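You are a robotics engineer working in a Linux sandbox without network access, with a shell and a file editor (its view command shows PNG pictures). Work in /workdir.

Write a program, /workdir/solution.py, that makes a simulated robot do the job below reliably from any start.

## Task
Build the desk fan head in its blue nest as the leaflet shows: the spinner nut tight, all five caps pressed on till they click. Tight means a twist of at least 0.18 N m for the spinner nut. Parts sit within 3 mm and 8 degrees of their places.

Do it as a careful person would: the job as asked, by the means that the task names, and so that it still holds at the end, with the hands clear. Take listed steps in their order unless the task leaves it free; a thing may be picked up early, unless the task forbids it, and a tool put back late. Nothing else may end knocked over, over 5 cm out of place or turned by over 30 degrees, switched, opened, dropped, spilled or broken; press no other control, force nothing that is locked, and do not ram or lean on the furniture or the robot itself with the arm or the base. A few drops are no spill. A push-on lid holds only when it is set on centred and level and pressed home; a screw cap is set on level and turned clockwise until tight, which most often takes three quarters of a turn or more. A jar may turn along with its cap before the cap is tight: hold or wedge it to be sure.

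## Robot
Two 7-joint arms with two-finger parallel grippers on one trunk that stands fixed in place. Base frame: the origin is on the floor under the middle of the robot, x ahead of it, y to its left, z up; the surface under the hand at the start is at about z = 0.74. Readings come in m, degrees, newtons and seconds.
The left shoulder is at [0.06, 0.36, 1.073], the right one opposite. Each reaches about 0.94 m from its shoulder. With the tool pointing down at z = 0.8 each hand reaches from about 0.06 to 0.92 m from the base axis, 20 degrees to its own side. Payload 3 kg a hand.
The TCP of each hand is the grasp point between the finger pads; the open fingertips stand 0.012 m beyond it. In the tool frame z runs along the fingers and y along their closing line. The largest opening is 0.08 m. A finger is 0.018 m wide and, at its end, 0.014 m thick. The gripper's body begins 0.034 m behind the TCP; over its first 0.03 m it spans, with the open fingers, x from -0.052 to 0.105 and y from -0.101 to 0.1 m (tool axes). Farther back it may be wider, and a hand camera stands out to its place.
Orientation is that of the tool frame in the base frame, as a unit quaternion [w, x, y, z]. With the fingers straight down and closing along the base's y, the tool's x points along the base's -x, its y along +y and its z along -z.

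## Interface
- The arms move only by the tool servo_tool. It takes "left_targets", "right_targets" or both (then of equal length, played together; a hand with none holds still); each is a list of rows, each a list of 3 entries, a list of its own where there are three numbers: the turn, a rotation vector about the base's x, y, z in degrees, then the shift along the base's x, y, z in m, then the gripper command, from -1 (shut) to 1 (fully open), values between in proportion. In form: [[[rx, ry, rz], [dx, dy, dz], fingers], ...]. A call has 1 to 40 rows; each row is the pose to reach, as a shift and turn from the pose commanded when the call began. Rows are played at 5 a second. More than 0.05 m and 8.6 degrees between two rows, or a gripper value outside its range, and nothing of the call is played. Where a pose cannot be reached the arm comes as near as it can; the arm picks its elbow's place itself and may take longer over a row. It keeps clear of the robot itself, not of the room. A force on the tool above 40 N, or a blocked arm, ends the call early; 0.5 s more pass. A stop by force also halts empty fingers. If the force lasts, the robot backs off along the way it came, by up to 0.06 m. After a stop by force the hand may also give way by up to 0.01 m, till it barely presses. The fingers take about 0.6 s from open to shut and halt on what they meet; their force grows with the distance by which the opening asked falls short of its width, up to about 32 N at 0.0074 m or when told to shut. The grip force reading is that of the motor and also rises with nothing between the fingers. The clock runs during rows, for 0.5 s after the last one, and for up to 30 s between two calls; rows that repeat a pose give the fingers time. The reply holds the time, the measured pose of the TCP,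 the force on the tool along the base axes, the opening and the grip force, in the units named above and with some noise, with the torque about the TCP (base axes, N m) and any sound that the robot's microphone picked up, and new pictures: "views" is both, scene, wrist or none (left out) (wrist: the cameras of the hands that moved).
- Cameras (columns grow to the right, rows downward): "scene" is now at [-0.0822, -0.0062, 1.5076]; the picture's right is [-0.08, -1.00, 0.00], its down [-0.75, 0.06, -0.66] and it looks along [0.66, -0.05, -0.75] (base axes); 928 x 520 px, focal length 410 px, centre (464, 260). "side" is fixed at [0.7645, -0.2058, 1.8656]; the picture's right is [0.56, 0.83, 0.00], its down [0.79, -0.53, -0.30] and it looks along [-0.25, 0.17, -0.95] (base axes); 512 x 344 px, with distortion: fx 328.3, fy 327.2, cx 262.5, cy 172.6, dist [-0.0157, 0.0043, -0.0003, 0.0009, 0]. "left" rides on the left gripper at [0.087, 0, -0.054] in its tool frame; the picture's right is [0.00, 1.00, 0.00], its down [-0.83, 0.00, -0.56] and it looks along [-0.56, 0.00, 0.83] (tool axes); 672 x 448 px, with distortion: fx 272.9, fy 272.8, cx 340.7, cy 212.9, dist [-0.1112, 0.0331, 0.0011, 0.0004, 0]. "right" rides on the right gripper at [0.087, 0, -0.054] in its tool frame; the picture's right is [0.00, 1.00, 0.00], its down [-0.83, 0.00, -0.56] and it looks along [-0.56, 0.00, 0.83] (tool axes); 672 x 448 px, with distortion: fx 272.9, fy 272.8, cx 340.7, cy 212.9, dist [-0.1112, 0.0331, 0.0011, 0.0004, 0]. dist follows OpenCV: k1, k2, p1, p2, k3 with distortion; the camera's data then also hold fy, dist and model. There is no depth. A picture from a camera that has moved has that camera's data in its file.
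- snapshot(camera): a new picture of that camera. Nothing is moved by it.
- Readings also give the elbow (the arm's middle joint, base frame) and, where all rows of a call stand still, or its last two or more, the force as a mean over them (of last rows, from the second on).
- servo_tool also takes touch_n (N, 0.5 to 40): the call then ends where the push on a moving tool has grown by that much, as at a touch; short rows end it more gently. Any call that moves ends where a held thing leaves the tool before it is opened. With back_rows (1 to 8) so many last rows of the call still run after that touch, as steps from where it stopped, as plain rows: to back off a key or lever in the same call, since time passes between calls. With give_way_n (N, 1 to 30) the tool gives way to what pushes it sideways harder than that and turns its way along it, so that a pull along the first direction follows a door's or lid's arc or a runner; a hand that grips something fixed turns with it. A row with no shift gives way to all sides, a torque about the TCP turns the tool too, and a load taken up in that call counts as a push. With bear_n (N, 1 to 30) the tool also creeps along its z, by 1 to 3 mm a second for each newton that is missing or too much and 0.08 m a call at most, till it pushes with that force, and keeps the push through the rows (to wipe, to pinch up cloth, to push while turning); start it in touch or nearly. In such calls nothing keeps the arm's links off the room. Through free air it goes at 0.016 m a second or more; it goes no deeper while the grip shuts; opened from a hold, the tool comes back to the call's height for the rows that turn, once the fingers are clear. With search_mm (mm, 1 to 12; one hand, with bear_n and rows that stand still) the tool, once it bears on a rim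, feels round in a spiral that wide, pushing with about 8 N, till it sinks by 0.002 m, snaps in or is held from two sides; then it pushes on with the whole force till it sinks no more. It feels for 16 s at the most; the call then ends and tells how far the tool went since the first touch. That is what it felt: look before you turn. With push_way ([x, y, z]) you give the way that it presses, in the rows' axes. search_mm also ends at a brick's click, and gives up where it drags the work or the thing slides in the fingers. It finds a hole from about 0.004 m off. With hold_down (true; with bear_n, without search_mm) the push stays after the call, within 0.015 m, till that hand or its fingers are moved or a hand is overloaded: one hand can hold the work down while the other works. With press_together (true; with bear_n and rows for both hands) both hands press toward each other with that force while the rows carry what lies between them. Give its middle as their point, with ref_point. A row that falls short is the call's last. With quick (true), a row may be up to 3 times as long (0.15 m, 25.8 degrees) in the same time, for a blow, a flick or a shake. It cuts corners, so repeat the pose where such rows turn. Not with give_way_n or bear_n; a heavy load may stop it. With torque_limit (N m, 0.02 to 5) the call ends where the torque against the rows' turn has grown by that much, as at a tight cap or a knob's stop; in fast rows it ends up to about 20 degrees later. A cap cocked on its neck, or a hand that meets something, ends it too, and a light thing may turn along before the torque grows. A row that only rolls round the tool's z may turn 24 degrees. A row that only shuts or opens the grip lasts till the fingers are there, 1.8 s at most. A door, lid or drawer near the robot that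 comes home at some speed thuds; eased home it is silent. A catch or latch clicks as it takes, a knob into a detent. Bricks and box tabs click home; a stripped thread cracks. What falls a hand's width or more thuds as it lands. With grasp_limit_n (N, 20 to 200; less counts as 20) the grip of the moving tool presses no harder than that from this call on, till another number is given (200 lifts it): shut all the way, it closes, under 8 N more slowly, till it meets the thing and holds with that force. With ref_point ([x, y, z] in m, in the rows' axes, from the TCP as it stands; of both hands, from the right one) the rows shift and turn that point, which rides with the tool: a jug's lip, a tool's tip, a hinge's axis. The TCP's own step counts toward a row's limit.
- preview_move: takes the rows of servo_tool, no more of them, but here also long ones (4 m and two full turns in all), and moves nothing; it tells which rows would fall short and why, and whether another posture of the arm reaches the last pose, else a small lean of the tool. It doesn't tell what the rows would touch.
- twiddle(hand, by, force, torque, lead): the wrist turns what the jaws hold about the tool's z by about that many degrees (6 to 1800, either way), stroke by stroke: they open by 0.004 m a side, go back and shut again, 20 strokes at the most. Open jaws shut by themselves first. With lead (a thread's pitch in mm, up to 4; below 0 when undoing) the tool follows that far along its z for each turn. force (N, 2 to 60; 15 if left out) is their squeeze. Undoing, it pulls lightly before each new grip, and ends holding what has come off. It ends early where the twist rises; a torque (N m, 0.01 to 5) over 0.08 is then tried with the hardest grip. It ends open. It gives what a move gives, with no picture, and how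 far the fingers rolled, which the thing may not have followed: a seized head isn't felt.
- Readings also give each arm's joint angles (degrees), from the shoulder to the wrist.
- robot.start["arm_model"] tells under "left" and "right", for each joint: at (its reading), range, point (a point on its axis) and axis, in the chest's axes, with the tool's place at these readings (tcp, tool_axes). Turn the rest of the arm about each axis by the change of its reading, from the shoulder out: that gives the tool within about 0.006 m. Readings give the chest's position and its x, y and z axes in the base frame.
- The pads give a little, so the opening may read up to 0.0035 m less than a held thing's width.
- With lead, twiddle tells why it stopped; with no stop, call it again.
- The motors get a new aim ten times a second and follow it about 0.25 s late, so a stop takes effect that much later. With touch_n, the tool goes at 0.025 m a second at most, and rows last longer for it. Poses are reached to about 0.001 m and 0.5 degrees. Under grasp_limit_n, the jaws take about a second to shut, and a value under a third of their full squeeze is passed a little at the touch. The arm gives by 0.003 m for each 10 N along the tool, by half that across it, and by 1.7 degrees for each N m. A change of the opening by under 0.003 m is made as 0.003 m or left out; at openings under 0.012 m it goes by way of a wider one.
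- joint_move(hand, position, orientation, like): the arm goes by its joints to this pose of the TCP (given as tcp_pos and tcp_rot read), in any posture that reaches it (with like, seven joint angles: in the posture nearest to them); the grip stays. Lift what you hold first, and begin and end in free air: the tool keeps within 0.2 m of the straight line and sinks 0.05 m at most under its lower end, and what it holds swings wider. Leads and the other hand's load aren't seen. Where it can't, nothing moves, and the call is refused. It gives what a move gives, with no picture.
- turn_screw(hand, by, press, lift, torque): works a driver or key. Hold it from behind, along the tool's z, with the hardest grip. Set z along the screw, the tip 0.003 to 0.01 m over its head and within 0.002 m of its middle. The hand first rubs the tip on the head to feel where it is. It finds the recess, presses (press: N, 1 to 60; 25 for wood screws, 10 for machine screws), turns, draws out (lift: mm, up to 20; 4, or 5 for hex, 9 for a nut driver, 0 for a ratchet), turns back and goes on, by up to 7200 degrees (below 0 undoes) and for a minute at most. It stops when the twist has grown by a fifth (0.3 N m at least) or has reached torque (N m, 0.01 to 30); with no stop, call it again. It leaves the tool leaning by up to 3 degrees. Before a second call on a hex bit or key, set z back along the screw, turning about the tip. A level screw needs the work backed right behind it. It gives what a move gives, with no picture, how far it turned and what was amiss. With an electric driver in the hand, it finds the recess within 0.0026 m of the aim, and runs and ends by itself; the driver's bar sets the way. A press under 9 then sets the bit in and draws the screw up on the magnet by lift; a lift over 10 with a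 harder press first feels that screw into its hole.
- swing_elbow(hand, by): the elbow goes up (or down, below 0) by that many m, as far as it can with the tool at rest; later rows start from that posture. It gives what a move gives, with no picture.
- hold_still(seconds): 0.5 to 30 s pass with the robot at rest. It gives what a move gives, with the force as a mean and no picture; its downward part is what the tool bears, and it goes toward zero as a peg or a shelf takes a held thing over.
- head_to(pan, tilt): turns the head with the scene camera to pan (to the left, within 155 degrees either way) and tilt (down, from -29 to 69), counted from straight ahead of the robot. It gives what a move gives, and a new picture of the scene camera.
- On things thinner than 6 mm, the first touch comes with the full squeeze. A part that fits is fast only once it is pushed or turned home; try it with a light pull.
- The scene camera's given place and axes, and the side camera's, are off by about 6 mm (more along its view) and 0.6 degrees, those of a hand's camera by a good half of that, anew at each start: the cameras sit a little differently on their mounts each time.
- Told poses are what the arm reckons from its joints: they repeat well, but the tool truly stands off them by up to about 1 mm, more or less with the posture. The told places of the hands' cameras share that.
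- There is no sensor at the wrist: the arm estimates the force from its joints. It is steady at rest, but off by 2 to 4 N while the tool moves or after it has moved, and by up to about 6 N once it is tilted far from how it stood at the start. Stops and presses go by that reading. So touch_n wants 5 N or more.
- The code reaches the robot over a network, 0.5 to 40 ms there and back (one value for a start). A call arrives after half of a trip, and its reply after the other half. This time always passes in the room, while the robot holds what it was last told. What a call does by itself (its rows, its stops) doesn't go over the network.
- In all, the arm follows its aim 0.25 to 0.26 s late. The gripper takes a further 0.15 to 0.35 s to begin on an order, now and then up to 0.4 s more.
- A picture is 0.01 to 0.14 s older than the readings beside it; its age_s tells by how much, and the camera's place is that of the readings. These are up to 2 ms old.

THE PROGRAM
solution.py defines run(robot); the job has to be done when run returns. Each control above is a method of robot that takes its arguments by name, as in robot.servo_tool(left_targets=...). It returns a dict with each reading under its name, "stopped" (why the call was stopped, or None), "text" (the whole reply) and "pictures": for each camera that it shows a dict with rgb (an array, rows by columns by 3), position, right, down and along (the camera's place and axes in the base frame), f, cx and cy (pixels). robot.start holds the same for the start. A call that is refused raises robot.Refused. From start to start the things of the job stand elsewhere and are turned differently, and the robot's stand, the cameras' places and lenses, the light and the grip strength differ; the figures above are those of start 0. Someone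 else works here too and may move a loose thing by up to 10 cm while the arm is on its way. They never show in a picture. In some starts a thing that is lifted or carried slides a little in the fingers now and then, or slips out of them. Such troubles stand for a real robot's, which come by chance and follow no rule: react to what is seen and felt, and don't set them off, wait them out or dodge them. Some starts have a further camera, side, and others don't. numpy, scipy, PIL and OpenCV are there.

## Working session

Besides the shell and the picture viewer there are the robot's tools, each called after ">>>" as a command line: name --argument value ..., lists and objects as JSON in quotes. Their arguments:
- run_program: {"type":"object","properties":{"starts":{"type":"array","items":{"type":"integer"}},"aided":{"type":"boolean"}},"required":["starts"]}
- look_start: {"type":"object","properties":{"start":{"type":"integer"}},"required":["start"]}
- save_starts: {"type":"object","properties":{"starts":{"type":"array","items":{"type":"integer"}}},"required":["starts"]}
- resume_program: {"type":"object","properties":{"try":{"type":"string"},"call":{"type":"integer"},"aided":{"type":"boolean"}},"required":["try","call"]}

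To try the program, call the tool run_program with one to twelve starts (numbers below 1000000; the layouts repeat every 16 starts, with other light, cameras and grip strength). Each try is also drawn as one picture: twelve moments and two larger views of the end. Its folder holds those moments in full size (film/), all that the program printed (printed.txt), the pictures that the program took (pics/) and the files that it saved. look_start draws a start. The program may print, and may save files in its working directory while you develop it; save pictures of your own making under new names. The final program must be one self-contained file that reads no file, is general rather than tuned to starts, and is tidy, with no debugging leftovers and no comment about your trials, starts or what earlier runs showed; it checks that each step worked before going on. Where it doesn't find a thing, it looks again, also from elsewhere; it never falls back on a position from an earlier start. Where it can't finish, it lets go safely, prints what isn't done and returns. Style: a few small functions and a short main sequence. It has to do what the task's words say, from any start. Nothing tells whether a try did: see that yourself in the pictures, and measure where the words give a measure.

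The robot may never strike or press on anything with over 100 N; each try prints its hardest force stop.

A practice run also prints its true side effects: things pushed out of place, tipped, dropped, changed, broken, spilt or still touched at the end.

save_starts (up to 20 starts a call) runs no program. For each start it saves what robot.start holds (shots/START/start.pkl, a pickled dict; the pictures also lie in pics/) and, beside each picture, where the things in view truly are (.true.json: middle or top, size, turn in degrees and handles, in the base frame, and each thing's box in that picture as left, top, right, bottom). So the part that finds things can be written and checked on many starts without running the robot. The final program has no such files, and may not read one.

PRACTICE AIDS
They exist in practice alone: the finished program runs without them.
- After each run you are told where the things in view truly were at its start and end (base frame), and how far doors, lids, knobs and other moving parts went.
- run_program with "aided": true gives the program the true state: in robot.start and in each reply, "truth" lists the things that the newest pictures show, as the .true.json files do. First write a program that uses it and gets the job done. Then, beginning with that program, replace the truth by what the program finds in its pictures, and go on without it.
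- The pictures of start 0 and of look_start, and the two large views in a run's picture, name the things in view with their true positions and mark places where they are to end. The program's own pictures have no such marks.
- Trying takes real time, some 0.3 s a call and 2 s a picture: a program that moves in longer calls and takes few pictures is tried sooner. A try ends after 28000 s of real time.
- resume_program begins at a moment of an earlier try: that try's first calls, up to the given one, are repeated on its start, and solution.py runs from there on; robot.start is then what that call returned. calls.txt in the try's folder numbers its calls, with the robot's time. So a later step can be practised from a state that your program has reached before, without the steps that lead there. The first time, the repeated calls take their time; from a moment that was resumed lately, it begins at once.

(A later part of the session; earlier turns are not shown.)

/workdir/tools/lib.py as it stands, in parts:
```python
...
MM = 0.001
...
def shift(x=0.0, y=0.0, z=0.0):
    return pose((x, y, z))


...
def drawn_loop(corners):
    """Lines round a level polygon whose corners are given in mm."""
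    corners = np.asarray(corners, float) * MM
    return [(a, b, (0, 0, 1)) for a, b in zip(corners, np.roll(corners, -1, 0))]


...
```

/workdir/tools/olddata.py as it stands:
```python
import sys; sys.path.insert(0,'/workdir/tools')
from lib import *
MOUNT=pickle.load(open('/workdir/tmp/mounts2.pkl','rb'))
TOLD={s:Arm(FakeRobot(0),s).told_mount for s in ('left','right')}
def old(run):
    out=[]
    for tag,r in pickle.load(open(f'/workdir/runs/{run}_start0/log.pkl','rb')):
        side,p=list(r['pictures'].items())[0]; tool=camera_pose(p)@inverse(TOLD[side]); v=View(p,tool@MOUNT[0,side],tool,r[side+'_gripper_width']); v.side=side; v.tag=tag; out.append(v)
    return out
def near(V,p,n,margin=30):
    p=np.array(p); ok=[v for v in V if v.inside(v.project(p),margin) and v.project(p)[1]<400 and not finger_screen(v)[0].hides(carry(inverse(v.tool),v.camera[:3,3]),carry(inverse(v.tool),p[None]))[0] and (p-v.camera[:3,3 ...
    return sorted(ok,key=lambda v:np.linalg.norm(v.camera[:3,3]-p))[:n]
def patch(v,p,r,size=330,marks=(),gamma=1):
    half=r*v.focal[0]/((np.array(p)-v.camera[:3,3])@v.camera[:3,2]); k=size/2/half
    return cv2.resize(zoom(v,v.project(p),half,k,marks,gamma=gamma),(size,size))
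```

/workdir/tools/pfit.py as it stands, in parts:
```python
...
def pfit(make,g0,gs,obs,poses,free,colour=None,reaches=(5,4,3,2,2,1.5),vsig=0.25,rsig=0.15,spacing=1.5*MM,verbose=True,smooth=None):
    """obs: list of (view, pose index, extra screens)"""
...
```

```bash
cd /workdir; grep -n "bear_n\|twiddle\|search_mm" exp/e[3-6].py | cut -c1-230; grep -h "search_mm\|twi \|snap" runs/01[2-6]*/log.txt | sed -E 's/ +/ /g' | cut -c1-330 | awk 'NR%3==1' | head -12; cd tools; cat > m7.py <<'E'
from pfit import *
V=old('005')+old('006')+old('004')
p=(0.4476,0.065,0.762)
vs=[v for v in near(V,p,8) if np.linalg.norm(v.camera[:3,3]-p)<.3]; print([(v.camera[:3,3]-p).round(2) for v in vs])
def rack(g):
    a,b,x0,x1=g
    return [],drawn_loop([(-a,-b,0),(a,-b,0),(a,b,0),(-a,b,0)])+[(np.array([x,-20,0])*MM,np.array([x,20,0])*MM,(0,0,1)) for x in (x0,x1)]
g,P,F,S=pfit(rack,[2.9,4.4,-9.3,9.3],.7,[(v,0,[]) for v in vs],[shift(*p)],(1,1,1,0,0,.3),reaches=(4,3,2,2,2,1.5),spacing=MM)
E
python3 m7.py
```

```text
exp/e3.py:15:        R.play([R.aim] * 10, bear_n=f); log(f, where())
exp/e4.py:14:                t = R.reply['time_s']; R.play([R.aim] * 2, bear_n=8, search_mm=2); R.aim = R.tool; out += [where(R, F, rel), round(R.reply['time_s'] - t)]
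exp/e5.py:6:    if where(R, B, rel)[0][2] > 96: R.play([R.aim] * 2, bear_n=8, search_mm=2); R.aim = R.tool; log(where(R, B, rel), note(R)); R.line(at(90), 0.015, touch_n=6); log('disc', where(R, B, rel))
exp/e5.py:10:    R.play([R.aim] * 5, bear_n=6); R.aim = R.tool; log('bear', where(R, B, rel))
exp/e5.py:12:        ok = R.play([R.aim @ turn('z', 6 * j) for j in range(1, 6)], bear_n=6); R.aim = R.tool
exp/e5.py:16:        R.read(robot.twiddle(hand='right', by=720, force=30, torque=0.3, lead=1.25)); log('twiddle', where(R, B, rel), R.torque.tolist(), R.width, note(R))
exp/e6.py:38:            R.play([R.aim] * 8, bear_n=f); log(f, where(R, F, rel)[:2], note(R))
 #106 ser r t146 p[631.6, -83.8, 832.4] F[2.4, -0.8, 6.9] w11.1 {'bear_n': 8, 'search_mm': 2} the right tool went since the first touch: [0.0, 0.0002, -0.0051]
 #154 ser r t213 p[603.9, -41.5, 833.1] F[0.0, -0.3, 1.2] w11.1 {'bear_n': 8, 'search_mm': 2} the right tool went since the first touch: [-0.0023, -0.0005, -0.0106] | stopped in row 2 (right hand): it sank and bears again, or is held from two sides; the commanded pose is now the measured one
 #49 twi r t441 p[605.3, -70.1, 862.1] F[-1.4, 1.6, 0.0] w43.5 {'by': 720, 'force': 30, 'torque': 0.3, 'lead': 1.25} fingers rolled: 720.0 | strokes: 5
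20 ([0.3, -0.7, 107.7], [-5, -6, 22]) heard: snap
 #156 ser r t688 p[606.6, -69.5, 885.8] F[-0.1, -3.6, 14.1] w32.8 {'bear_n': 15} heard: snap
[array([0.01, 0.  , 0.13]), array([-0.06,  0.13,  0.12]), array([0.02, 0.13, 0.14]), array([0.02, 0.2 , 0.12]), array([ 0.09, -0.2 ,  0.17]), array([ 0.19, -0.09,  0.2 ]), array([ 0.13, -0.18,  0.2 ])]
g [2.84, 4.32, -8.97, 9.03] med 0.09 viewdev [0.06 0.08 0.05 0.05 0.04 0.08]
    [447.26  64.8  761.4 ] ypr [0. 0. 0.]
```

```bash
cd /workdir && ls && wc -l src/* && cat build.sh && cat src/00_head.py src/10_geometry.py src/20_arm.py
```

```text
build.sh
exp
log.txt
pics
runs
shots
solution.py
src
start0
tmp
tools
   15 src/00_head.py
   69 src/10_geometry.py
  114 src/20_arm.py
   46 src/30_view.py
  101 src/40_shapes.py
   84 src/50_fit.py
   56 src/52_search.py
   38 src/55_calibrate.py
  100 src/60_parts.py
  174 src/70_find.py
  797 total
#!/bin/bash
# ./build.sh exp/name.py : development build ; ./build.sh : final build
cd /workdir
if [ -n "$1" ]; then cat src/*.py exp/devlib.py "$@" > solution.py; else cat src/*.py | grep -v '# dev$' > solution.py; fi
cat src/*.py > tools/lib.py
cat tools/offline_tail.py >> tools/lib.py
python3 -c "import ast;ast.parse(open('solution.py').read())"
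"""Builds the desk fan head in its nest. Lengths are in metres, angles in degrees, poses are 4 x 4 matrices."""
import itertools

import cv2
import numpy as np
from scipy.spatial.transform import Rotation

MM = 0.001
TABLE = 0.74
TRAVEL = 0.99


class Failed(Exception):
    """A step did not work out."""


# ---------------------------------------------------------------- geometry

def pose(place=(0, 0, 0), rotation=np.eye(3)):
    result = np.eye(4)
    result[:3, :3], result[:3, 3] = rotation, place
    return result


def poses(places, twists):
    """Many poses from their places and rotation vectors in degrees."""
    result = np.tile(np.eye(4), (len(places), 1, 1))
    result[:, :3, :3], result[:, :3, 3] = Rotation.from_rotvec(twists, degrees=True).as_matrix(), places
    return result


def shift(x=0.0, y=0.0, z=0.0):
    return pose((x, y, z))


def turn(axis, degrees):
    vector = np.eye(3)["xyz".index(axis)] if isinstance(axis, str) else unit(axis)
    return pose(rotation=Rotation.from_rotvec(vector * degrees, degrees=True).as_matrix())


def unit(vectors):
    return vectors / np.maximum(np.linalg.norm(vectors, axis=-1, keepdims=True), 1e-12)


def inverse(frame):
    return np.linalg.inv(frame)


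def carry(frame, points):
    """Points taken along by a pose, or by each of many poses."""
    offset = frame[:3, 3] if frame.ndim == 2 else frame[:, None, :3, 3]
    return np.asarray(points) @ frame[..., :3, :3].swapaxes(-1, -2) + offset


def difference(start, end):
    """The shift and the turn (a rotation vector) that lead from one pose to another."""
    return end[:3, 3] - start[:3, 3], Rotation.from_matrix(end[:3, :3] @ start[:3, :3].T).as_rotvec(degrees=True)


def apart(start, end):
    return tuple(np.linalg.norm(part) for part in difference(start, end))


def between(start, end, share):
    step, twist = difference(start, end)
    return pose(start[:3, 3] + step * share, Rotation.from_rotvec(twist * share, degrees=True).as_matrix() @ start[:3, :3])


def heading(frame):
    return np.degrees(np.arctan2(frame[1, 0], frame[0, 0]))


def tilt(frame):
    return np.degrees(np.arccos(np.clip(frame[2, 2], -1, 1)))


def wrap(degrees, period=360):
    return (degrees + period / 2) % period - period / 2


def downward(yaw=0.0, lean=0.0, roll=0.0):
    """The tool pointing down; at yaw 0 its camera is on the robot's side, and lean swings the fingers away from it."""
    return turn("z", yaw) @ turn("x", roll) @ turn("y", 180 - lean)


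# ---------------------------------------------------------------- arms

class Kinematics:
    """Forward and inverse kinematics of one arm, for many poses at once."""
    REST = np.array([0, 25, 0, 100, 0, 60, -45.0])
    STIFF = np.array([0.2, 0.1, 1.0, 0.0, 0.6, 0.1, 0.0])

    def __init__(self, model, chest):
        self.zero, self.limits = np.array(model["at"]), np.array(model["range"])
        self.limits = self.limits + [6, -6]
        self.limits[3] = 38, 160
        self.points = carry(chest, model["point"])
        self.axes = unit(np.array(model["axis"])) @ chest[:3, :3].T
        self.tool = chest @ pose(model["tcp"], Rotation.from_matrix(np.array(model["tool_axes"]).T).as_matrix())
        self.shoulder = self.points[0]

    def forward(self, joints):
        """Tool poses, and each joint's place and axis."""
        joints = np.atleast_2d(joints)
        rotation, offset = np.tile(np.eye(3), (len(joints), 1, 1)), np.zeros((len(joints), 3))
        places, axes = [], []
        for point, axis, angles in zip(self.points, self.axes, np.radians(joints - self.zero).T):
            places.append(rotation @ point + offset)
            axes.append(rotation @ axis)
            cross = np.cross(np.eye(3), axis)
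            spin = np.eye(3) + np.sin(angles)[:, None, None] * cross + (1 - np.cos(angles))[:, None, None] * (cross @ cross)
            rotation = rotation @ spin
            offset = places[-1] - rotation @ point
        tools = np.tile(np.eye(4), (len(joints), 1, 1))
        tools[:, :3, :3], tools[:, :3, 3] = rotation @ self.tool[:3, :3], rotation @ self.tool[:3, 3] + offset
        return tools, np.stack(places, 1), np.stack(axes, 1)

    def errors(self, tools, targets):
        twist = Rotation.from_matrix(targets[:, :3, :3] @ tools[:, :3, :3].transpose(0, 2, 1)).as_rotvec()
        return np.c_[targets[:, :3, 3] - tools[:, :3, 3], 0.2 * twist]

    def seeds(self, targets):
        joints = np.tile(self.REST, (len(targets), 1))
        way = targets[:, :3, 3] - 0.2 * targets[:, :3, 2] - self.shoulder
        joints[:, 0] = np.degrees(np.arctan2(way[:, 1], way[:, 0])) * self.axes[0, 2]
        tools, _, axes = self.forward(joints)
        twist = Rotation.from_matrix(targets[:, :3, :3] @ tools[:, :3, :3].transpose(0, 2, 1)).as_rotvec(degrees=True)
        joints[:, 6] += (twist * axes[:, 6]).sum(1)
        return joints

    def solve(self, targets, joints=None):
        """Joint angles for these tool poses, and whether each pose is reached."""
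        targets = np.array(targets).reshape(-1, 4, 4)
        joints = self.seeds(targets) if joints is None else np.array(np.broadcast_to(joints, (len(targets), 7)))
        for step in range(40):
            tools, places, axes = self.forward(joints)
            jacobian = np.concatenate([np.cross(axes, tools[:, None, :3, 3] - places), 0.2 * axes], 2).transpose(0, 2, 1)
            inside = np.minimum(joints - self.limits[:, 0], self.limits[:, 1] - joints)
            ease = 0.15 * self.STIFF * (self.REST - joints) + np.sign(self.limits.mean(1) - joints) * np.maximum(15 - inside, 0) * 0.4
            ease = np.radians(ease) * (step < 28)
            wanted = self.errors(tools, targets) - np.einsum("nij,nj->ni", jacobian, ease)
            gain = np.linalg.solve(jacobian @ jacobian.transpose(0, 2, 1) + 2e-4 * np.eye(6), wanted[..., None])
            change = np.degrees(ease + (jacobian * gain).sum(1))
            change *= 20 / np.maximum(np.abs(change).max(1, keepdims=True), 20)
            joints = np.clip(joints + change, *self.limits.T)
        return joints, np.linalg.norm(self.errors(self.forward(joints)[0], targets), axis=1) < 0.7 * MM

    def strain(self, joints):
        """How awkward postures are: 0 in the middle of the ranges, about 1 for each joint at its end."""
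        inside = np.minimum(joints - self.limits[:, 0], self.limits[:, 1] - joints)
        return (np.clip(1 - inside / 25, 0, 1) ** 2).sum(-1) + (np.abs(joints[..., [2, 4]]).sum(-1) / 150) ** 2


class Arm:
    """One arm with its gripper and camera. tool is the measured pose, aim the commanded one."""

    def __init__(self, robot, side):
        self.robot, self.side, self.fingers = robot, side, 1.0
        start = robot.start
        self.chain = Kinematics(start["arm_model"][side], pose(start["chest position"], np.array(start["chest axes"]).T))
        self.read(start)
        self.told_mount = inverse(self.tool) @ camera_pose(start["pictures"][side])
        self.mount = self.told_mount

    def read(self, reply, aim=None):
        def get(name):
            return np.array(reply[f"{self.side}_{name}"])
        self.tool = pose(get("tcp_pos"), Rotation.from_quat(np.roll(get("tcp_rot"), -1)).as_matrix())
        self.joints, self.force, self.torque = get("joint angles"), get("force"), get("ft_torque")
        self.width, self.reply = float(get("gripper_width")), reply
        self.aim = self.tool if aim is None or reply.get("stopped") else aim
        return not reply.get("stopped")

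    def play(self, poses, **options):
        """Leads the tool through these poses in one call; tells whether it got to the end without a stop."""
        rows = [[twist.tolist(), step.tolist(), self.fingers] for step, twist in (difference(self.aim, p) for p in poses)]
        return self.read(self.robot.servo_tool(**{f"{self.side}_targets": rows}, **options), poses[-1])

    def line(self, target, speed=0.2, rest=0, **options):
        """Moves the tool along a straight line."""
        length, angle = apart(self.aim, target)
        count = int(np.clip(np.ceil(max(length * 5 / speed, angle / 8)), 1, 40 - rest))
        return self.play([between(self.aim, target, k / count) for k in range(1, count + 1)] + [target] * rest, **options)

    def open(self, width, rest=3):
        self.fingers = float(np.clip(width / 0.04 - 1, -1, 1))
        self.play([self.aim] * rest)

    def swing(self, target, joints):
        """Goes by the joints, through free air."""
        quaternion = np.roll(Rotation.from_matrix(target[:3, :3]).as_quat(), 1)
        return self.read(self.robot.joint_move(hand=self.side, position=target[:3, 3].tolist(), orientation=quaternion.tolist(),
                                               like=[float(angle) for angle in joints]), target)

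    def look(self):
        picture = self.robot.snapshot(camera=self.side)["pictures"][self.side]
        self.tool = camera_pose(picture) @ inverse(self.told_mount)
        return View(picture, self.tool @ self.mount, self.tool, self.width)
```

```bash
cd /workdir && cat src/30_view.py src/40_shapes.py src/50_fit.py
```

```text
# ---------------------------------------------------------------- pictures

def camera_pose(picture):
    axes = np.array([picture["right"], picture["down"], picture["along"]]).T
    return pose(picture["position"], Rotation.from_matrix(axes).as_matrix())


class View:
    """A picture of a hand's camera with the poses of camera and tool; screens are the shapes that block its sight."""

    def __init__(self, picture, camera, tool, width):
        self.rgb = np.asarray(picture["rgb"], np.float32)
        self.camera, self.tool, self.width = camera, tool, width
        self.screens = [(finger_shape(width), tool)]
        self.focal = np.array([picture["f"], picture.get("fy", picture["f"])])
        self.centre = np.array([picture["cx"], picture["cy"]]) - 0.5
        self.lens = np.array(picture.get("dist", np.zeros(5)), float)

    def project(self, points):
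        local = (np.asarray(points) - self.camera[:3, 3]) @ self.camera[:3, :3]
        x, y = np.moveaxis(np.clip(local[..., :2] / np.maximum(local[..., 2:], 1e-3), -4, 4), -1, 0)
        k1, k2, p1, p2, k3 = self.lens
        r2 = x * x + y * y
        gain = 1 + r2 * (k1 + r2 * (k2 + r2 * k3))
        bent = [x * gain + 2 * p1 * x * y + p2 * (r2 + 2 * x * x), y * gain + p1 * (r2 + 2 * y * y) + 2 * p2 * x * y]
        return np.stack(bent, -1) * self.focal + self.centre

    def rays(self, pixels):
        scaled = ((np.asarray(pixels, float) - self.centre) / self.focal).reshape(-1, 1, 2)
        flat = cv2.undistortPointsIter(scaled, np.eye(3), self.lens, None, None, (3, 30, 1e-9)).reshape(-1, 2)
        return unit(np.c_[flat, np.ones(len(flat))]) @ self.camera[:3, :3].T

    def on_level(self, pixels, height):
        rays, eye = self.rays(pixels), self.camera[:3, 3]
        return eye + rays * (height - eye[2]) / np.minimum(rays[:, 2:], -1e-3)

    def inside(self, pixels, margin=0):
        return ((pixels >= margin) & (pixels <= np.array(self.rgb.shape[1::-1]) - 1 - margin)).all(-1)


def sample(image, pixels):
    """The image at these (rows, columns, 2) positions, interpolated."""
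    grid = np.asarray(pixels, np.float32)
    return cv2.remap(image, grid[..., 0], grid[..., 1], cv2.INTER_LINEAR, borderMode=cv2.BORDER_REPLICATE)


# ---------------------------------------------------------------- shapes

class Shape:
    """A triangle mesh with marks along its edges; lines are further edges drawn on it, as (start, end, normal)."""

    def __init__(self, pieces, lines=(), colour=None, spacing=1.5 * MM):
        self.pieces, self.colour = pieces, colour
        self.triangles = np.concatenate([vertices[faces] for vertices, faces in pieces]) if pieces else np.zeros((0, 3, 3))
        edges = [edges_of(*piece) for piece in pieces] + [np.array([[a, b, n, n]], float) for a, b, n in lines]
        edges = np.concatenate(edges)
        drawn = np.arange(len(edges)) >= len(edges) - len(lines)
        lengths = np.linalg.norm(edges[:, 1] - edges[:, 0], axis=1)
        counts = np.maximum(np.round(lengths / spacing), 1).astype(int)
        owner = np.repeat(np.arange(len(edges)), counts)
        share = (np.concatenate([np.arange(count) for count in counts]) + 0.5) / counts[owner]
        start, end, self.side_a, self.side_b = edges[owner].transpose(1, 0, 2)
        self.marks, self.tangents = start + (end - start) * share[:, None], unit(end - start)
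        self.weights = np.minimum(lengths / counts / spacing, 1)[owner]
        self.sharp = ((self.side_a * self.side_b).sum(1) < 0.8) | drawn[owner]

    def scatter(self, spacing):
        """Points spread evenly over the surface."""
        first, second, third = self.triangles.transpose(1, 0, 2)
        total = np.cumsum(np.linalg.norm(np.cross(second - first, third - first), axis=1) / 2)
        index = np.arange(int(total[-1] / spacing ** 2 * 8))
        owner = np.searchsorted(total, (index + 0.5) / len(index) * total[-1])
        depth, side = np.sqrt(index * 0.7548777 % 1)[:, None], (index * 0.5698403 % 1)[:, None]
        points = first[owner] * (1 - depth) + (second[owner] * (1 - side) + third[owner] * side) * depth
        cells = np.unique(np.floor(points / spacing), axis=0, return_inverse=True)[1].ravel()
        return np.stack([np.bincount(cells, axis) / np.bincount(cells) for axis in points.T], 1)

    def depths(self, eye, rays):
        """How many of their own lengths the rays run before they meet the shape."""
        corners = self.triangles - eye
        normals = np.cross(corners[:, 1] - corners[:, 0], corners[:, 2] - corners[:, 0])
        offsets = (normals * corners[:, 0]).sum(1)
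        corners, normals, offsets = corners[offsets < 0], normals[offsets < 0], offsets[offsets < 0]
        nearness = rays @ (normals / offsets[:, None]).T
        for k in range(3):
            nearness *= rays @ np.cross(corners[:, k], corners[:, k - 1]).T >= 0
        return 1 / nearness.max(1, initial=1e-9)

    def hides(self, eye, points):
        return self.depths(eye, points - eye) < 0.998

    def visible(self, eye):
        """The marks that show as edges from the eye, and which of them are on the outline."""
        facing_a, facing_b = (((eye - self.marks) * side).sum(1) > 0 for side in (self.side_a, self.side_b))
        outline = facing_a != facing_b
        chosen = np.flatnonzero(outline | (self.sharp & facing_a))
        lifted = self.marks[chosen] + unit(self.side_a + self.side_b)[chosen] * 0.1 * MM
        chosen = chosen[~self.hides(eye, lifted)]
        return chosen, outline[chosen]


def edges_of(vertices, faces):
    """Rows of start, end and the two faces' normals for all edges of a closed mesh that are not flat."""
    corners = vertices[faces]
    normals = np.cross(corners[:, 1] - corners[:, 0], corners[:, 2] - corners[:, 0])
    owners = {(face[k - 1], face[k]): i for i, face in enumerate(faces.tolist()) for k in range(3)}
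    a, b, first, second = np.array([(a, b, i, owners[b, a]) for (a, b), i in owners.items() if a < b and (b, a) in owners]).T
    edges = np.stack([vertices[a], vertices[b], unit(normals[first]), unit(normals[second])], 1)
    return edges[(edges[:, 2] * edges[:, 3]).sum(1) < 1 - 1e-7]


def loft(rings, closed=False):
    """A solid through rings of points that run anticlockwise round the way from the first ring to the last."""
    rings = np.asarray(rings, float)
    count, size = rings.shape[:2]
    index = np.arange(count * size).reshape(count, size)
    lower, upper = (index, np.roll(index, -1, 0)) if closed else (index[:-1], index[1:])
    faces = [np.stack([lower, np.roll(lower, -1, 1), np.roll(upper, -1, 1)], -1), np.stack([lower, np.roll(upper, -1, 1), upper], -1)]
    if not closed:
        strip = np.array([(k, k + 1, size - 1 - k) for k in range(size // 2 - (size % 2 == 0))]
                         + [(k + 1, size - 2 - k, size - 1 - k) for k in range(size // 2 - 1)])
        faces += [index[0][strip[:, ::-1]], index[-1][strip]]
    return rings.reshape(-1, 3), np.concatenate([part.reshape(-1, 3) for part in faces])


def circle(radius, height, count, centre=(0, 0), phase=0.0):
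    angles = np.radians(phase + np.arange(count) * 360 / count)
    return np.c_[centre[0] + radius * np.cos(angles), centre[1] + radius * np.sin(angles), np.full(count, height)]


def lathe(profile, count=32, centre=(0, 0), hollow=False, phase=0.0):
    """A turned solid from (radius, height) pairs in mm, rising on the outside and, if hollow, falling on the inside."""
    return loft([circle(radius, height, count, centre, phase) * MM for radius, height in profile], hollow)


def block(xs, ys, zs):
    """A box between these limits in mm."""
    (x0, x1), (y0, y1) = sorted(xs), sorted(ys)
    return loft(np.array([[(x0, y0, z), (x1, y0, z), (x1, y1, z), (x0, y1, z)] for z in sorted(zs)]) * MM)


def drawn_loop(corners):
    """Lines round a level polygon whose corners are given in mm."""
    corners = np.asarray(corners, float) * MM
    return [(a, b, (0, 0, 1)) for a, b in zip(corners, np.roll(corners, -1, 0))]


# ---------------------------------------------------------------- fitting shapes to pictures

def edge_marks(view, shape, frame, screens=()):
    """The shape's visible marks in this view, with their pixels, outward directions and whether they are outline."""
    eye = view.camera[:3, 3]
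    chosen, outline = shape.visible(carry(inverse(frame), eye))
    points = carry(frame, shape.marks[chosen])
    pixels = view.project(points)
    free = view.inside(pixels, 4)
    for screen, place in screens:
        free[free] = ~screen.hides(carry(inverse(place), eye), carry(inverse(place), points[free]))
    chosen, outline, points, pixels = chosen[free], outline[free], points[free], pixels[free]
    along = view.project(points + shape.tangents[chosen] @ frame[:3, :3].T * 0.1 * MM) - pixels
    outward = view.project(points + (shape.side_a + shape.side_b)[chosen] @ frame[:3, :3].T * 0.1 * MM) - pixels
    across = unit(along)[:, ::-1] * [1, -1]
    across *= np.where((across * outward).sum(1, keepdims=True) < 0, -1, 1)
    scale = np.linalg.norm(along, axis=1) * np.linalg.norm(points - eye, axis=1) / (0.1 * MM * view.focal[0])
    return chosen, pixels, across, outline, shape.weights[chosen] * np.minimum(scale, 1)


def find_edges(view, pixels, across, reach, colour=None, outline=None):
    """How far along each direction the most likely edge lies, in pixels, and how clear it is (0 to 1)."""
    steps = np.arange(-reach - 2.5, reach + 2.6, 0.5)
    line = pixels[:, None] + across[:, None] * steps[:, None]
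    sideways = across[:, None, ::-1] * [1, -1]
    colours = sum(sample(view.rgb, line + k * sideways) for k in (-1, 0, 1)) / 3
    slope = np.linalg.norm(colours[:, 3:] - colours[:, :-3], axis=2)
    slope = (slope[:, 1:] + slope[:, :-1]) / 2
    before, middle, after = slope[:, 1:-3], slope[:, 2:-2], slope[:, 3:-1]
    offsets = steps[4:-4] + 0.25 * (after - before) / np.maximum(2 * middle - before - after, 1e-6)
    clear = np.where((middle >= before) & (middle > after), np.clip((middle - 5) / 20, 0, 1) * (1 + middle / 150), 0)
    if colour:
        own = colour(colours)
        clear *= np.where(outline[:, None], 0.15 + 0.85 * np.clip(own[:, :-8] - own[:, 8:], 0, 1), 0.1 + 0.6 * own[:, :-8] * own[:, 8:])
    best = (clear * np.exp(-0.5 * (steps[4:-4] / (0.7 * reach)) ** 2)).argmax(1)
    rows = np.arange(len(best))
    return np.clip(offsets[rows, best], -reach - 1, reach + 1), np.minimum(clear[rows, best], 1)


def nudge(change):
    return pose(change[:3], Rotation.from_rotvec(change[3:]).as_matrix())


def fit(sightings, guess, freedom, reaches=(6, 4, 3, 2, 2)):
    """Refines a pose until the shape's edges lie on those in the pictures.

    sightings are (view, shape, screens) triples; freedom tells how far the guess may be off along (mm) and about (degrees)
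    its own axes. Returns the pose and the share of the outline that the pictures confirm.
    """
    spread = np.maximum(np.r_[np.array(freedom[:3]) * MM, np.radians(freedom[3:])], 1e-7)
    change, agreement = np.zeros(6), 0.0
    for reach in reaches:
        found = []
        for view, shape, screens in sightings:
            chosen, pixels, across, outline, weights = edge_marks(view, shape, guess @ nudge(change), screens)
            if len(chosen):
                offsets, clear = find_edges(view, pixels, across, reach, shape.colour, outline)
                found.append((view, shape.marks[chosen], pixels + across * offsets[:, None], across, weights, clear, outline))
        if not found:
            return guess, 0.0
        weights, clear, outline = (np.concatenate([entry[k] for entry in found]) for k in (4, 5, 6))

        def misses(trial):
            frame = guess @ nudge(trial)
            return np.concatenate([((view.project(carry(frame, marks)) - seen) * across).sum(1) for view, marks, seen, across, *_ in found])

        miss = misses(change)
        slopes = np.stack([(misses(change + step) - miss) / 1e-6 for step in np.eye(6) * 1e-6], 1)
        step = np.zeros(6)
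        for tolerance in reach * np.array([1, 0.5, 0.3, 0.3]):
            trust = weights * clear / (1 + ((miss + slopes @ step) / tolerance) ** 2) ** 2 / (0.5 * reach) ** 2
            step = -np.linalg.solve(slopes.T @ (slopes * trust[:, None]) + np.diag(spread ** -2),
                                    slopes.T @ (trust * miss) + change / spread ** 2)
        change += step
        counted = weights * np.where(outline, 1, 0.3)
        agreement = (counted * (np.abs(miss + slopes @ step) < 0.9) * (clear > 0.2)).sum() / max(counted.sum(), 1e-9)
    return guess @ nudge(change), agreement


def locate(views, shape, guess, freedom, screens=(), reaches=(6, 4, 3, 2, 2)):
    """fit for one shape in views of the hands' cameras."""
    return fit([(view, shape, [*view.screens, *screens]) for view in views], guess, freedom, reaches)
```

```bash
cd /workdir && cat src/52_search.py src/55_calibrate.py src/60_parts.py
```

```text
def silhouette(view, shape, frame):
    """The pixels that a shape covers."""
    mask = np.zeros(view.rgb.shape[:2], np.uint8)
    corners = carry(frame, shape.triangles.reshape(-1, 3))
    ahead = ((corners - view.camera[:3, 3]) @ view.camera[:3, 2] > 10 * MM).reshape(-1, 3).all(1)
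    for triangle in np.clip(view.project(corners), -2000, 3000).reshape(-1, 3, 2)[ahead]:
        cv2.fillConvexPoly(mask, np.round(triangle * 16).astype(np.int32), 1, cv2.LINE_8, 4)
    return mask > 0


class Patch:
    """A coarse cut-out of a view round a place, on which silhouettes are scored: +1 on the colour, -1 off it."""

    def __init__(self, view, place, colour, screens=(), cell=2.2 * MM, size=64, ignore=None):
        eye = view.camera[:3, 3]
        ahead = unit(place - eye)
        right = unit(np.cross(view.camera[:3, 1], ahead))
        step = cell / np.linalg.norm(place - eye)
        axes = np.stack([right * step, np.cross(ahead, right) * step, ahead], 1)
        axes[:, 2] -= axes[:, :2].sum(1) * size / 2
        self.size, self.cell, self.matrix = size, cell, np.linalg.inv(axes) @ np.c_[np.eye(3), -eye]
        ticks = (np.arange(3 * size) + 0.5) / 3
        rays = np.stack([*np.meshgrid(ticks, ticks), np.ones((3 * size, 3 * size))], -1) @ axes.T
        pixels = view.project(eye + rays)
        known = view.inside(pixels) * (1.0 if ignore is None else 1 - sample(ignore, pixels))
        own, known = (image.reshape(size, 3, size, 3).mean((1, 3)).ravel() for image in (colour(sample(view.rgb, pixels)), known))
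        self.evidence = np.float32((2 * ramp(own, 0, 0.6) - 1) * known)
        self.depth = np.full(size * size, np.inf)
        for screen, frame in screens:
            local = rays[1::3, 1::3].reshape(-1, 3) @ frame[:3, :3]
            self.depth = np.minimum(self.depth, screen.depths(carry(inverse(frame), eye), local))

    def score(self, points, frames):
        """The balance of each pose's silhouette, in square mm."""
        x, y, z = np.float32(self.matrix @ frames).swapaxes(0, 1) @ np.float32(np.c_[points, np.ones(len(points))].T)
        cells = np.clip(y / z, 0, self.size - 1).astype(int) * self.size + np.clip(x / z, 0, self.size - 1).astype(int)
        cells[z > self.depth[cells]] = 0
        covered = np.zeros((len(frames), self.size ** 2), np.float32)
        covered[np.arange(len(frames))[:, None], cells] = 1
        return covered[:, 1:] @ self.evidence[1:] * (self.cell / MM) ** 2


def evolve(score, seeds, middle, spread, rounds=14, size=500):
    """The pose with the best score, bred from the seeds; spread (mm and degrees, about the middle) shrinks on the way."""
    random = np.random.default_rng(0)
    frames = seeds[np.argsort(-score(seeds))]
    for age in range(rounds):
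        parents = frames[:max(int(60 * 0.75 ** age), 2)]
        steps = random.normal(size=(len(parents), size // len(parents), 6)) * spread * 0.87 ** age
        steps[:, 0] = 0
        changes = poses(steps[..., :3].reshape(-1, 3) * MM + middle, steps[..., 3:].reshape(-1, 3)) @ shift(*-middle)
        broods = parents[:, None] @ changes.reshape(len(parents), -1, 4, 4)
        values = score(broods.reshape(-1, 4, 4)).reshape(len(parents), -1)
        frames = broods[np.arange(len(parents)), values.argmax(1)][np.argsort(-values.max(1))]
    return frames[0], values.max()

# ---------------------------------------------------------------- the hand and its camera

FINGER_EDGES = np.array([[(8.37, 1.5, 9.97), (8.37, 8.06, 9.97)], [(8.37, 9.26, 8.97), (8.37, 9.39, -4.38)],
                         [(-8.37, 1.5, -5.38), (-8.37, 6.74, -5.38)], [(6.87, 7.95, -5.38), (-6.87, 7.94, -5.38)],
                         [(8.37, 14.33, 7.97), (8.37, 14.35, -3.38)], [(9.03, 16.76, -8), (10.02, 24.39, -21)],
                         [(-9.03, 9.05, -8), (-10.02, 14.9, -18)]]) * MM


def both_fingers(points, width):
    """Points on one finger, given from its pad's face, as points on both in the tool frame."""
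    points = np.asarray(points) + [0, width / 2, 0]
    return np.concatenate([points, points * [1, -1, 1]])


def finger_shape(width):
    """The fingers and the palm, as something that hides what lies behind it."""
    sections = [(-36, 12, 14, 30), (-22, 11.5, 12, 27), (-6.6, 10, 7.5, 17), (-6.4, 9.5, -0.4, 15.5), (11, 9.5, -0.4, 15.5)]
    rings = np.array([[(-x, near, z), (x, near, z), (x, far, z), (-x, far, z)] for z, x, near, far in sections]) * MM
    rings += [0, width / 2, 0]
    return Shape([loft(rings), loft(rings * [-1, -1, 1]), block((-20, 20), (-100, 100), (-60, -34))], spacing=1)


def mount_from_fingers(views):
    """Where the camera truly sits on the hand, from the fingers' edges at several openings."""
    grid = np.array(list(itertools.product(np.arange(-12, 12.1, 1.0), repeat=3))) * MM
    spots = [(8.4, y, z) for y in (2, 8.3) for z in (-4, 2, 9)] + [(x, y, -5.4) for x in (-7, 0) for y in (2, 7)]
    lit = [(8.4, 10.5, z) for z in (-4, 2, 8)] + [(x, 9.3, -5.4) for x in (-6, 0, 6)] + [(8.4, 5, 11.5), (-10, 4, -5.4)]
    contrast, sightings = 0, []
    for view in views:
        view.camera = inverse(view.tool) @ view.camera
        starts, ends = (both_fingers(FINGER_EDGES[:, k], view.width) for k in (0, 1))
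        sightings.append((view, Shape([], [(a, b, (1, 0, -1)) for a, b in zip(starts, ends)], spacing=MM), ()))
    for view, (points, sign) in itertools.product(views, ((spots, -1), (lit, 1))):
        places = both_fingers(np.array(points) * MM, view.width) + grid[:, None]
        contrast += sign * sample(np.minimum(view.rgb.mean(2), 130), view.project(places)).mean(1)
    frame, agreement = fit(sightings, pose(grid[contrast.argmax()]), (4, 4, 4, 0.25, 0.25, 0.25), (5, 4, 3, 2, 2))
    return inverse(frame) @ views[0].camera, agreement


# ---------------------------------------------------------------- the parts

def ramp(values, low, high):
    return np.clip((values - low) / (high - low), 0, 1)


def warm_colour(low, high, strength):
    """A test for colours between red (0) and yellow (1) that gives 0 to 1 for each pixel."""
    def test(pixels):
        red, green, blue = np.moveaxis(pixels, -1, 0)
        hue = (green - blue) / np.maximum(red - blue, 1)
        return ramp((red - blue) / (red + blue + 10), strength, strength + 0.15) * ramp(hue, low, low + 0.1) * ramp(hue, high, high - 0.1)
    return test


def dark(pixels):
    return ramp(pixels.max(-1), 110, 45)


def white(pixels):
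    return ramp(pixels.min(-1), 128, 180)


def cream(pixels):
    return ramp(pixels[..., 0] / (pixels[..., 2] + 1), 1.03, 1.1) * ramp(pixels.min(-1), 70, 100)


RED, ORANGE, YELLOW = warm_colour(-0.5, 0.22, 0.2), warm_colour(0.18, 0.75, 0.15), warm_colour(0.68, 1.4, 0.15)
STUDS = circle(90.0, 0, 4, phase=45)[:, :2]
POCKET_RADIUS = 18.9
VANE = np.array([(5, 6.9, 13.5, 87.5), (9, 7.2, 14.7, 83.9), (13, 7.5, 17.4, 79.9), (18, 7.8, 22.5, 73.9), (23, 7.9, 29, 67.7),
                 (28, 8.1, 35.5, 60.4), (33, 8.5, 41.1, 52.7), (38, 8.8, 44.9, 44.6), (43, 9.1, 46.4, 37.3), (47, 9.2, 41.8, 35.9),
                 (50, 9.3, 32.9, 35.7), (52.5, 9.5, 21.7, 35.5)])


def blade_shape():
    """Root block, peg and vane; the origin is under the block, x runs outward. VANE holds x, z, chord and pitch."""
    rings = []
    for x, z, chord, pitch in VANE:
        _, along, normal = turn("x", pitch)[:3, :3].T
        middle = np.array([x, 0, z]) + np.outer(np.linspace(-0.5, 0.5, 5), chord * along)
        rings.append(np.r_[middle - 0.88 * normal, middle[::-1] + 0.88 * normal] * MM)
    return Shape([block((-4.85, 4.85), (-5.84, 5.84), (0, 13.5)), block((-2.75, 2.75), (-4.25, 4.25), (-9.8, 0)), loft(rings)], colour=ORANGE)


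def hub_shape():
    pocket = np.array([(16.0, -4.42, 12), (21.8, -4.42, 12), (21.8, 4.42, 12), (16.0, 4.42, 12)])
    lines = sum((drawn_loop(carry(turn("z", 60 * k), pocket)) for k in range(6)), drawn_loop(circle(6.0, 12, 6, phase=30)))
    return Shape([lathe([(26.3, 0), (26.3, 12)], 24)], lines, spacing=MM)


def back_shape():
    pieces = [lathe([(84.2, 70), (84.2, 74.3), (80, 74.3), (80, 70)], 48, hollow=True)]
    for stud in STUDS:
        pieces += [lathe([(7.3, 70.7), (7.3, 74.3)], 16, stud), lathe([(2.45, 74.3), (2.45, 115.2), (1.65, 116)], 12, stud)]
    shaft = [lathe([(12, 58), (12, 58.4)], 24), lathe([(5.75, 58.4), (5.75, 78.6)], 6), lathe([(3.85, 78.6), (3.85, 110.6), (3.05, 111.4)], 12)]
    return Shape(pieces + shaft, spacing=2 * MM)


def frame_pieces(height):
    """A rim with four lugs."""
    lugs = [lathe([(7.05, 0), (7.05, height), (3.05, height), (3.05, 0)], 16, stud, hollow=True) for stud in STUDS]
    return [lathe([(84.6, 0), (84.6, height), (80.6, height), (80.6, 0)], 48, hollow=True)] + lugs


SHAPES = {
    "back": back_shape(),
    "rack": Shape([block((-35, 35), (-168, 168), (0, 3)), block((-29, -10.4), (-145, 145), (3, 22)), block((13, 32), (-135, 152), (3, 13.5))],
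                  spacing=3 * MM),
    "leaflet": Shape([loft([block((-4, 190), (-220, 220), (0, 1))[0][:4], block((145, 175), (-220, 220), (268, 269))[0][:4]])], spacing=1),
    "spacer": Shape([lathe([(12, 0), (12, 8.9), (6.3, 8.9), (5.8, 8.3), (5.8, 0)], hollow=True)], spacing=MM),
    "hub": hub_shape(),
    "blade": blade_shape(),
    "disc": Shape([lathe([(24.3, 0), (24.3, 9), (4.6, 9), (4.3, 8.5), (4.3, 0)], 48, hollow=True)], colour=ORANGE, spacing=MM),
    "nut": Shape([lathe([(14.4, 0), (14.4, 14.9), (12.5, 17)])], spacing=MM),
    "ring": Shape(frame_pieces(29.7), colour=YELLOW, spacing=2 * MM),
    "guard": Shape(frame_pieces(3.9) + [lathe([(18, 20), (18, 31.7)]), lathe([(3.8, 31.7), (3.8, 37.6)], 12)], spacing=2 * MM),
    "stud cap": Shape([lathe([(7, 0), (7, 11.8), (5, 14)], 24)], colour=RED, spacing=MM),
    "centre cap": Shape([lathe([(17, 0), (17, 8.7), (13.9, 10.4)])], colour=YELLOW, spacing=MM),
}
BULKS = {**SHAPES, "back": Shape(SHAPES["back"].pieces + [lathe([(60, 52), (82, 70), (60, 60)]), block((-48, 48), (-62, 62), (0, 52))], spacing=1),
         "guard": Shape(SHAPES["guard"].pieces + [lathe([(82, 2), (75, 9), (64, 17), (18, 22)])], spacing=1)}
CLOUDS = {kind: shape.scatter({"leaflet": 14, "back": 4, "rack": 4, "guard": 4, "ring": 4}.get(kind, 2.2) * MM) for kind, shape in BULKS.items()}
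BLADE_MIDDLE = CLOUDS["blade"].mean(0)
LYING = turn("y", 16.6) @ turn("x", -44.3)


class Thing:
    """Something on the bench or on the fan."""

    def __init__(self, kind, frame):
        self.kind, self.frame = kind, frame

    def cloud(self):
        return carry(self.frame, CLOUDS[self.kind])

    def middle(self):
        return self.cloud().mean(0)
```

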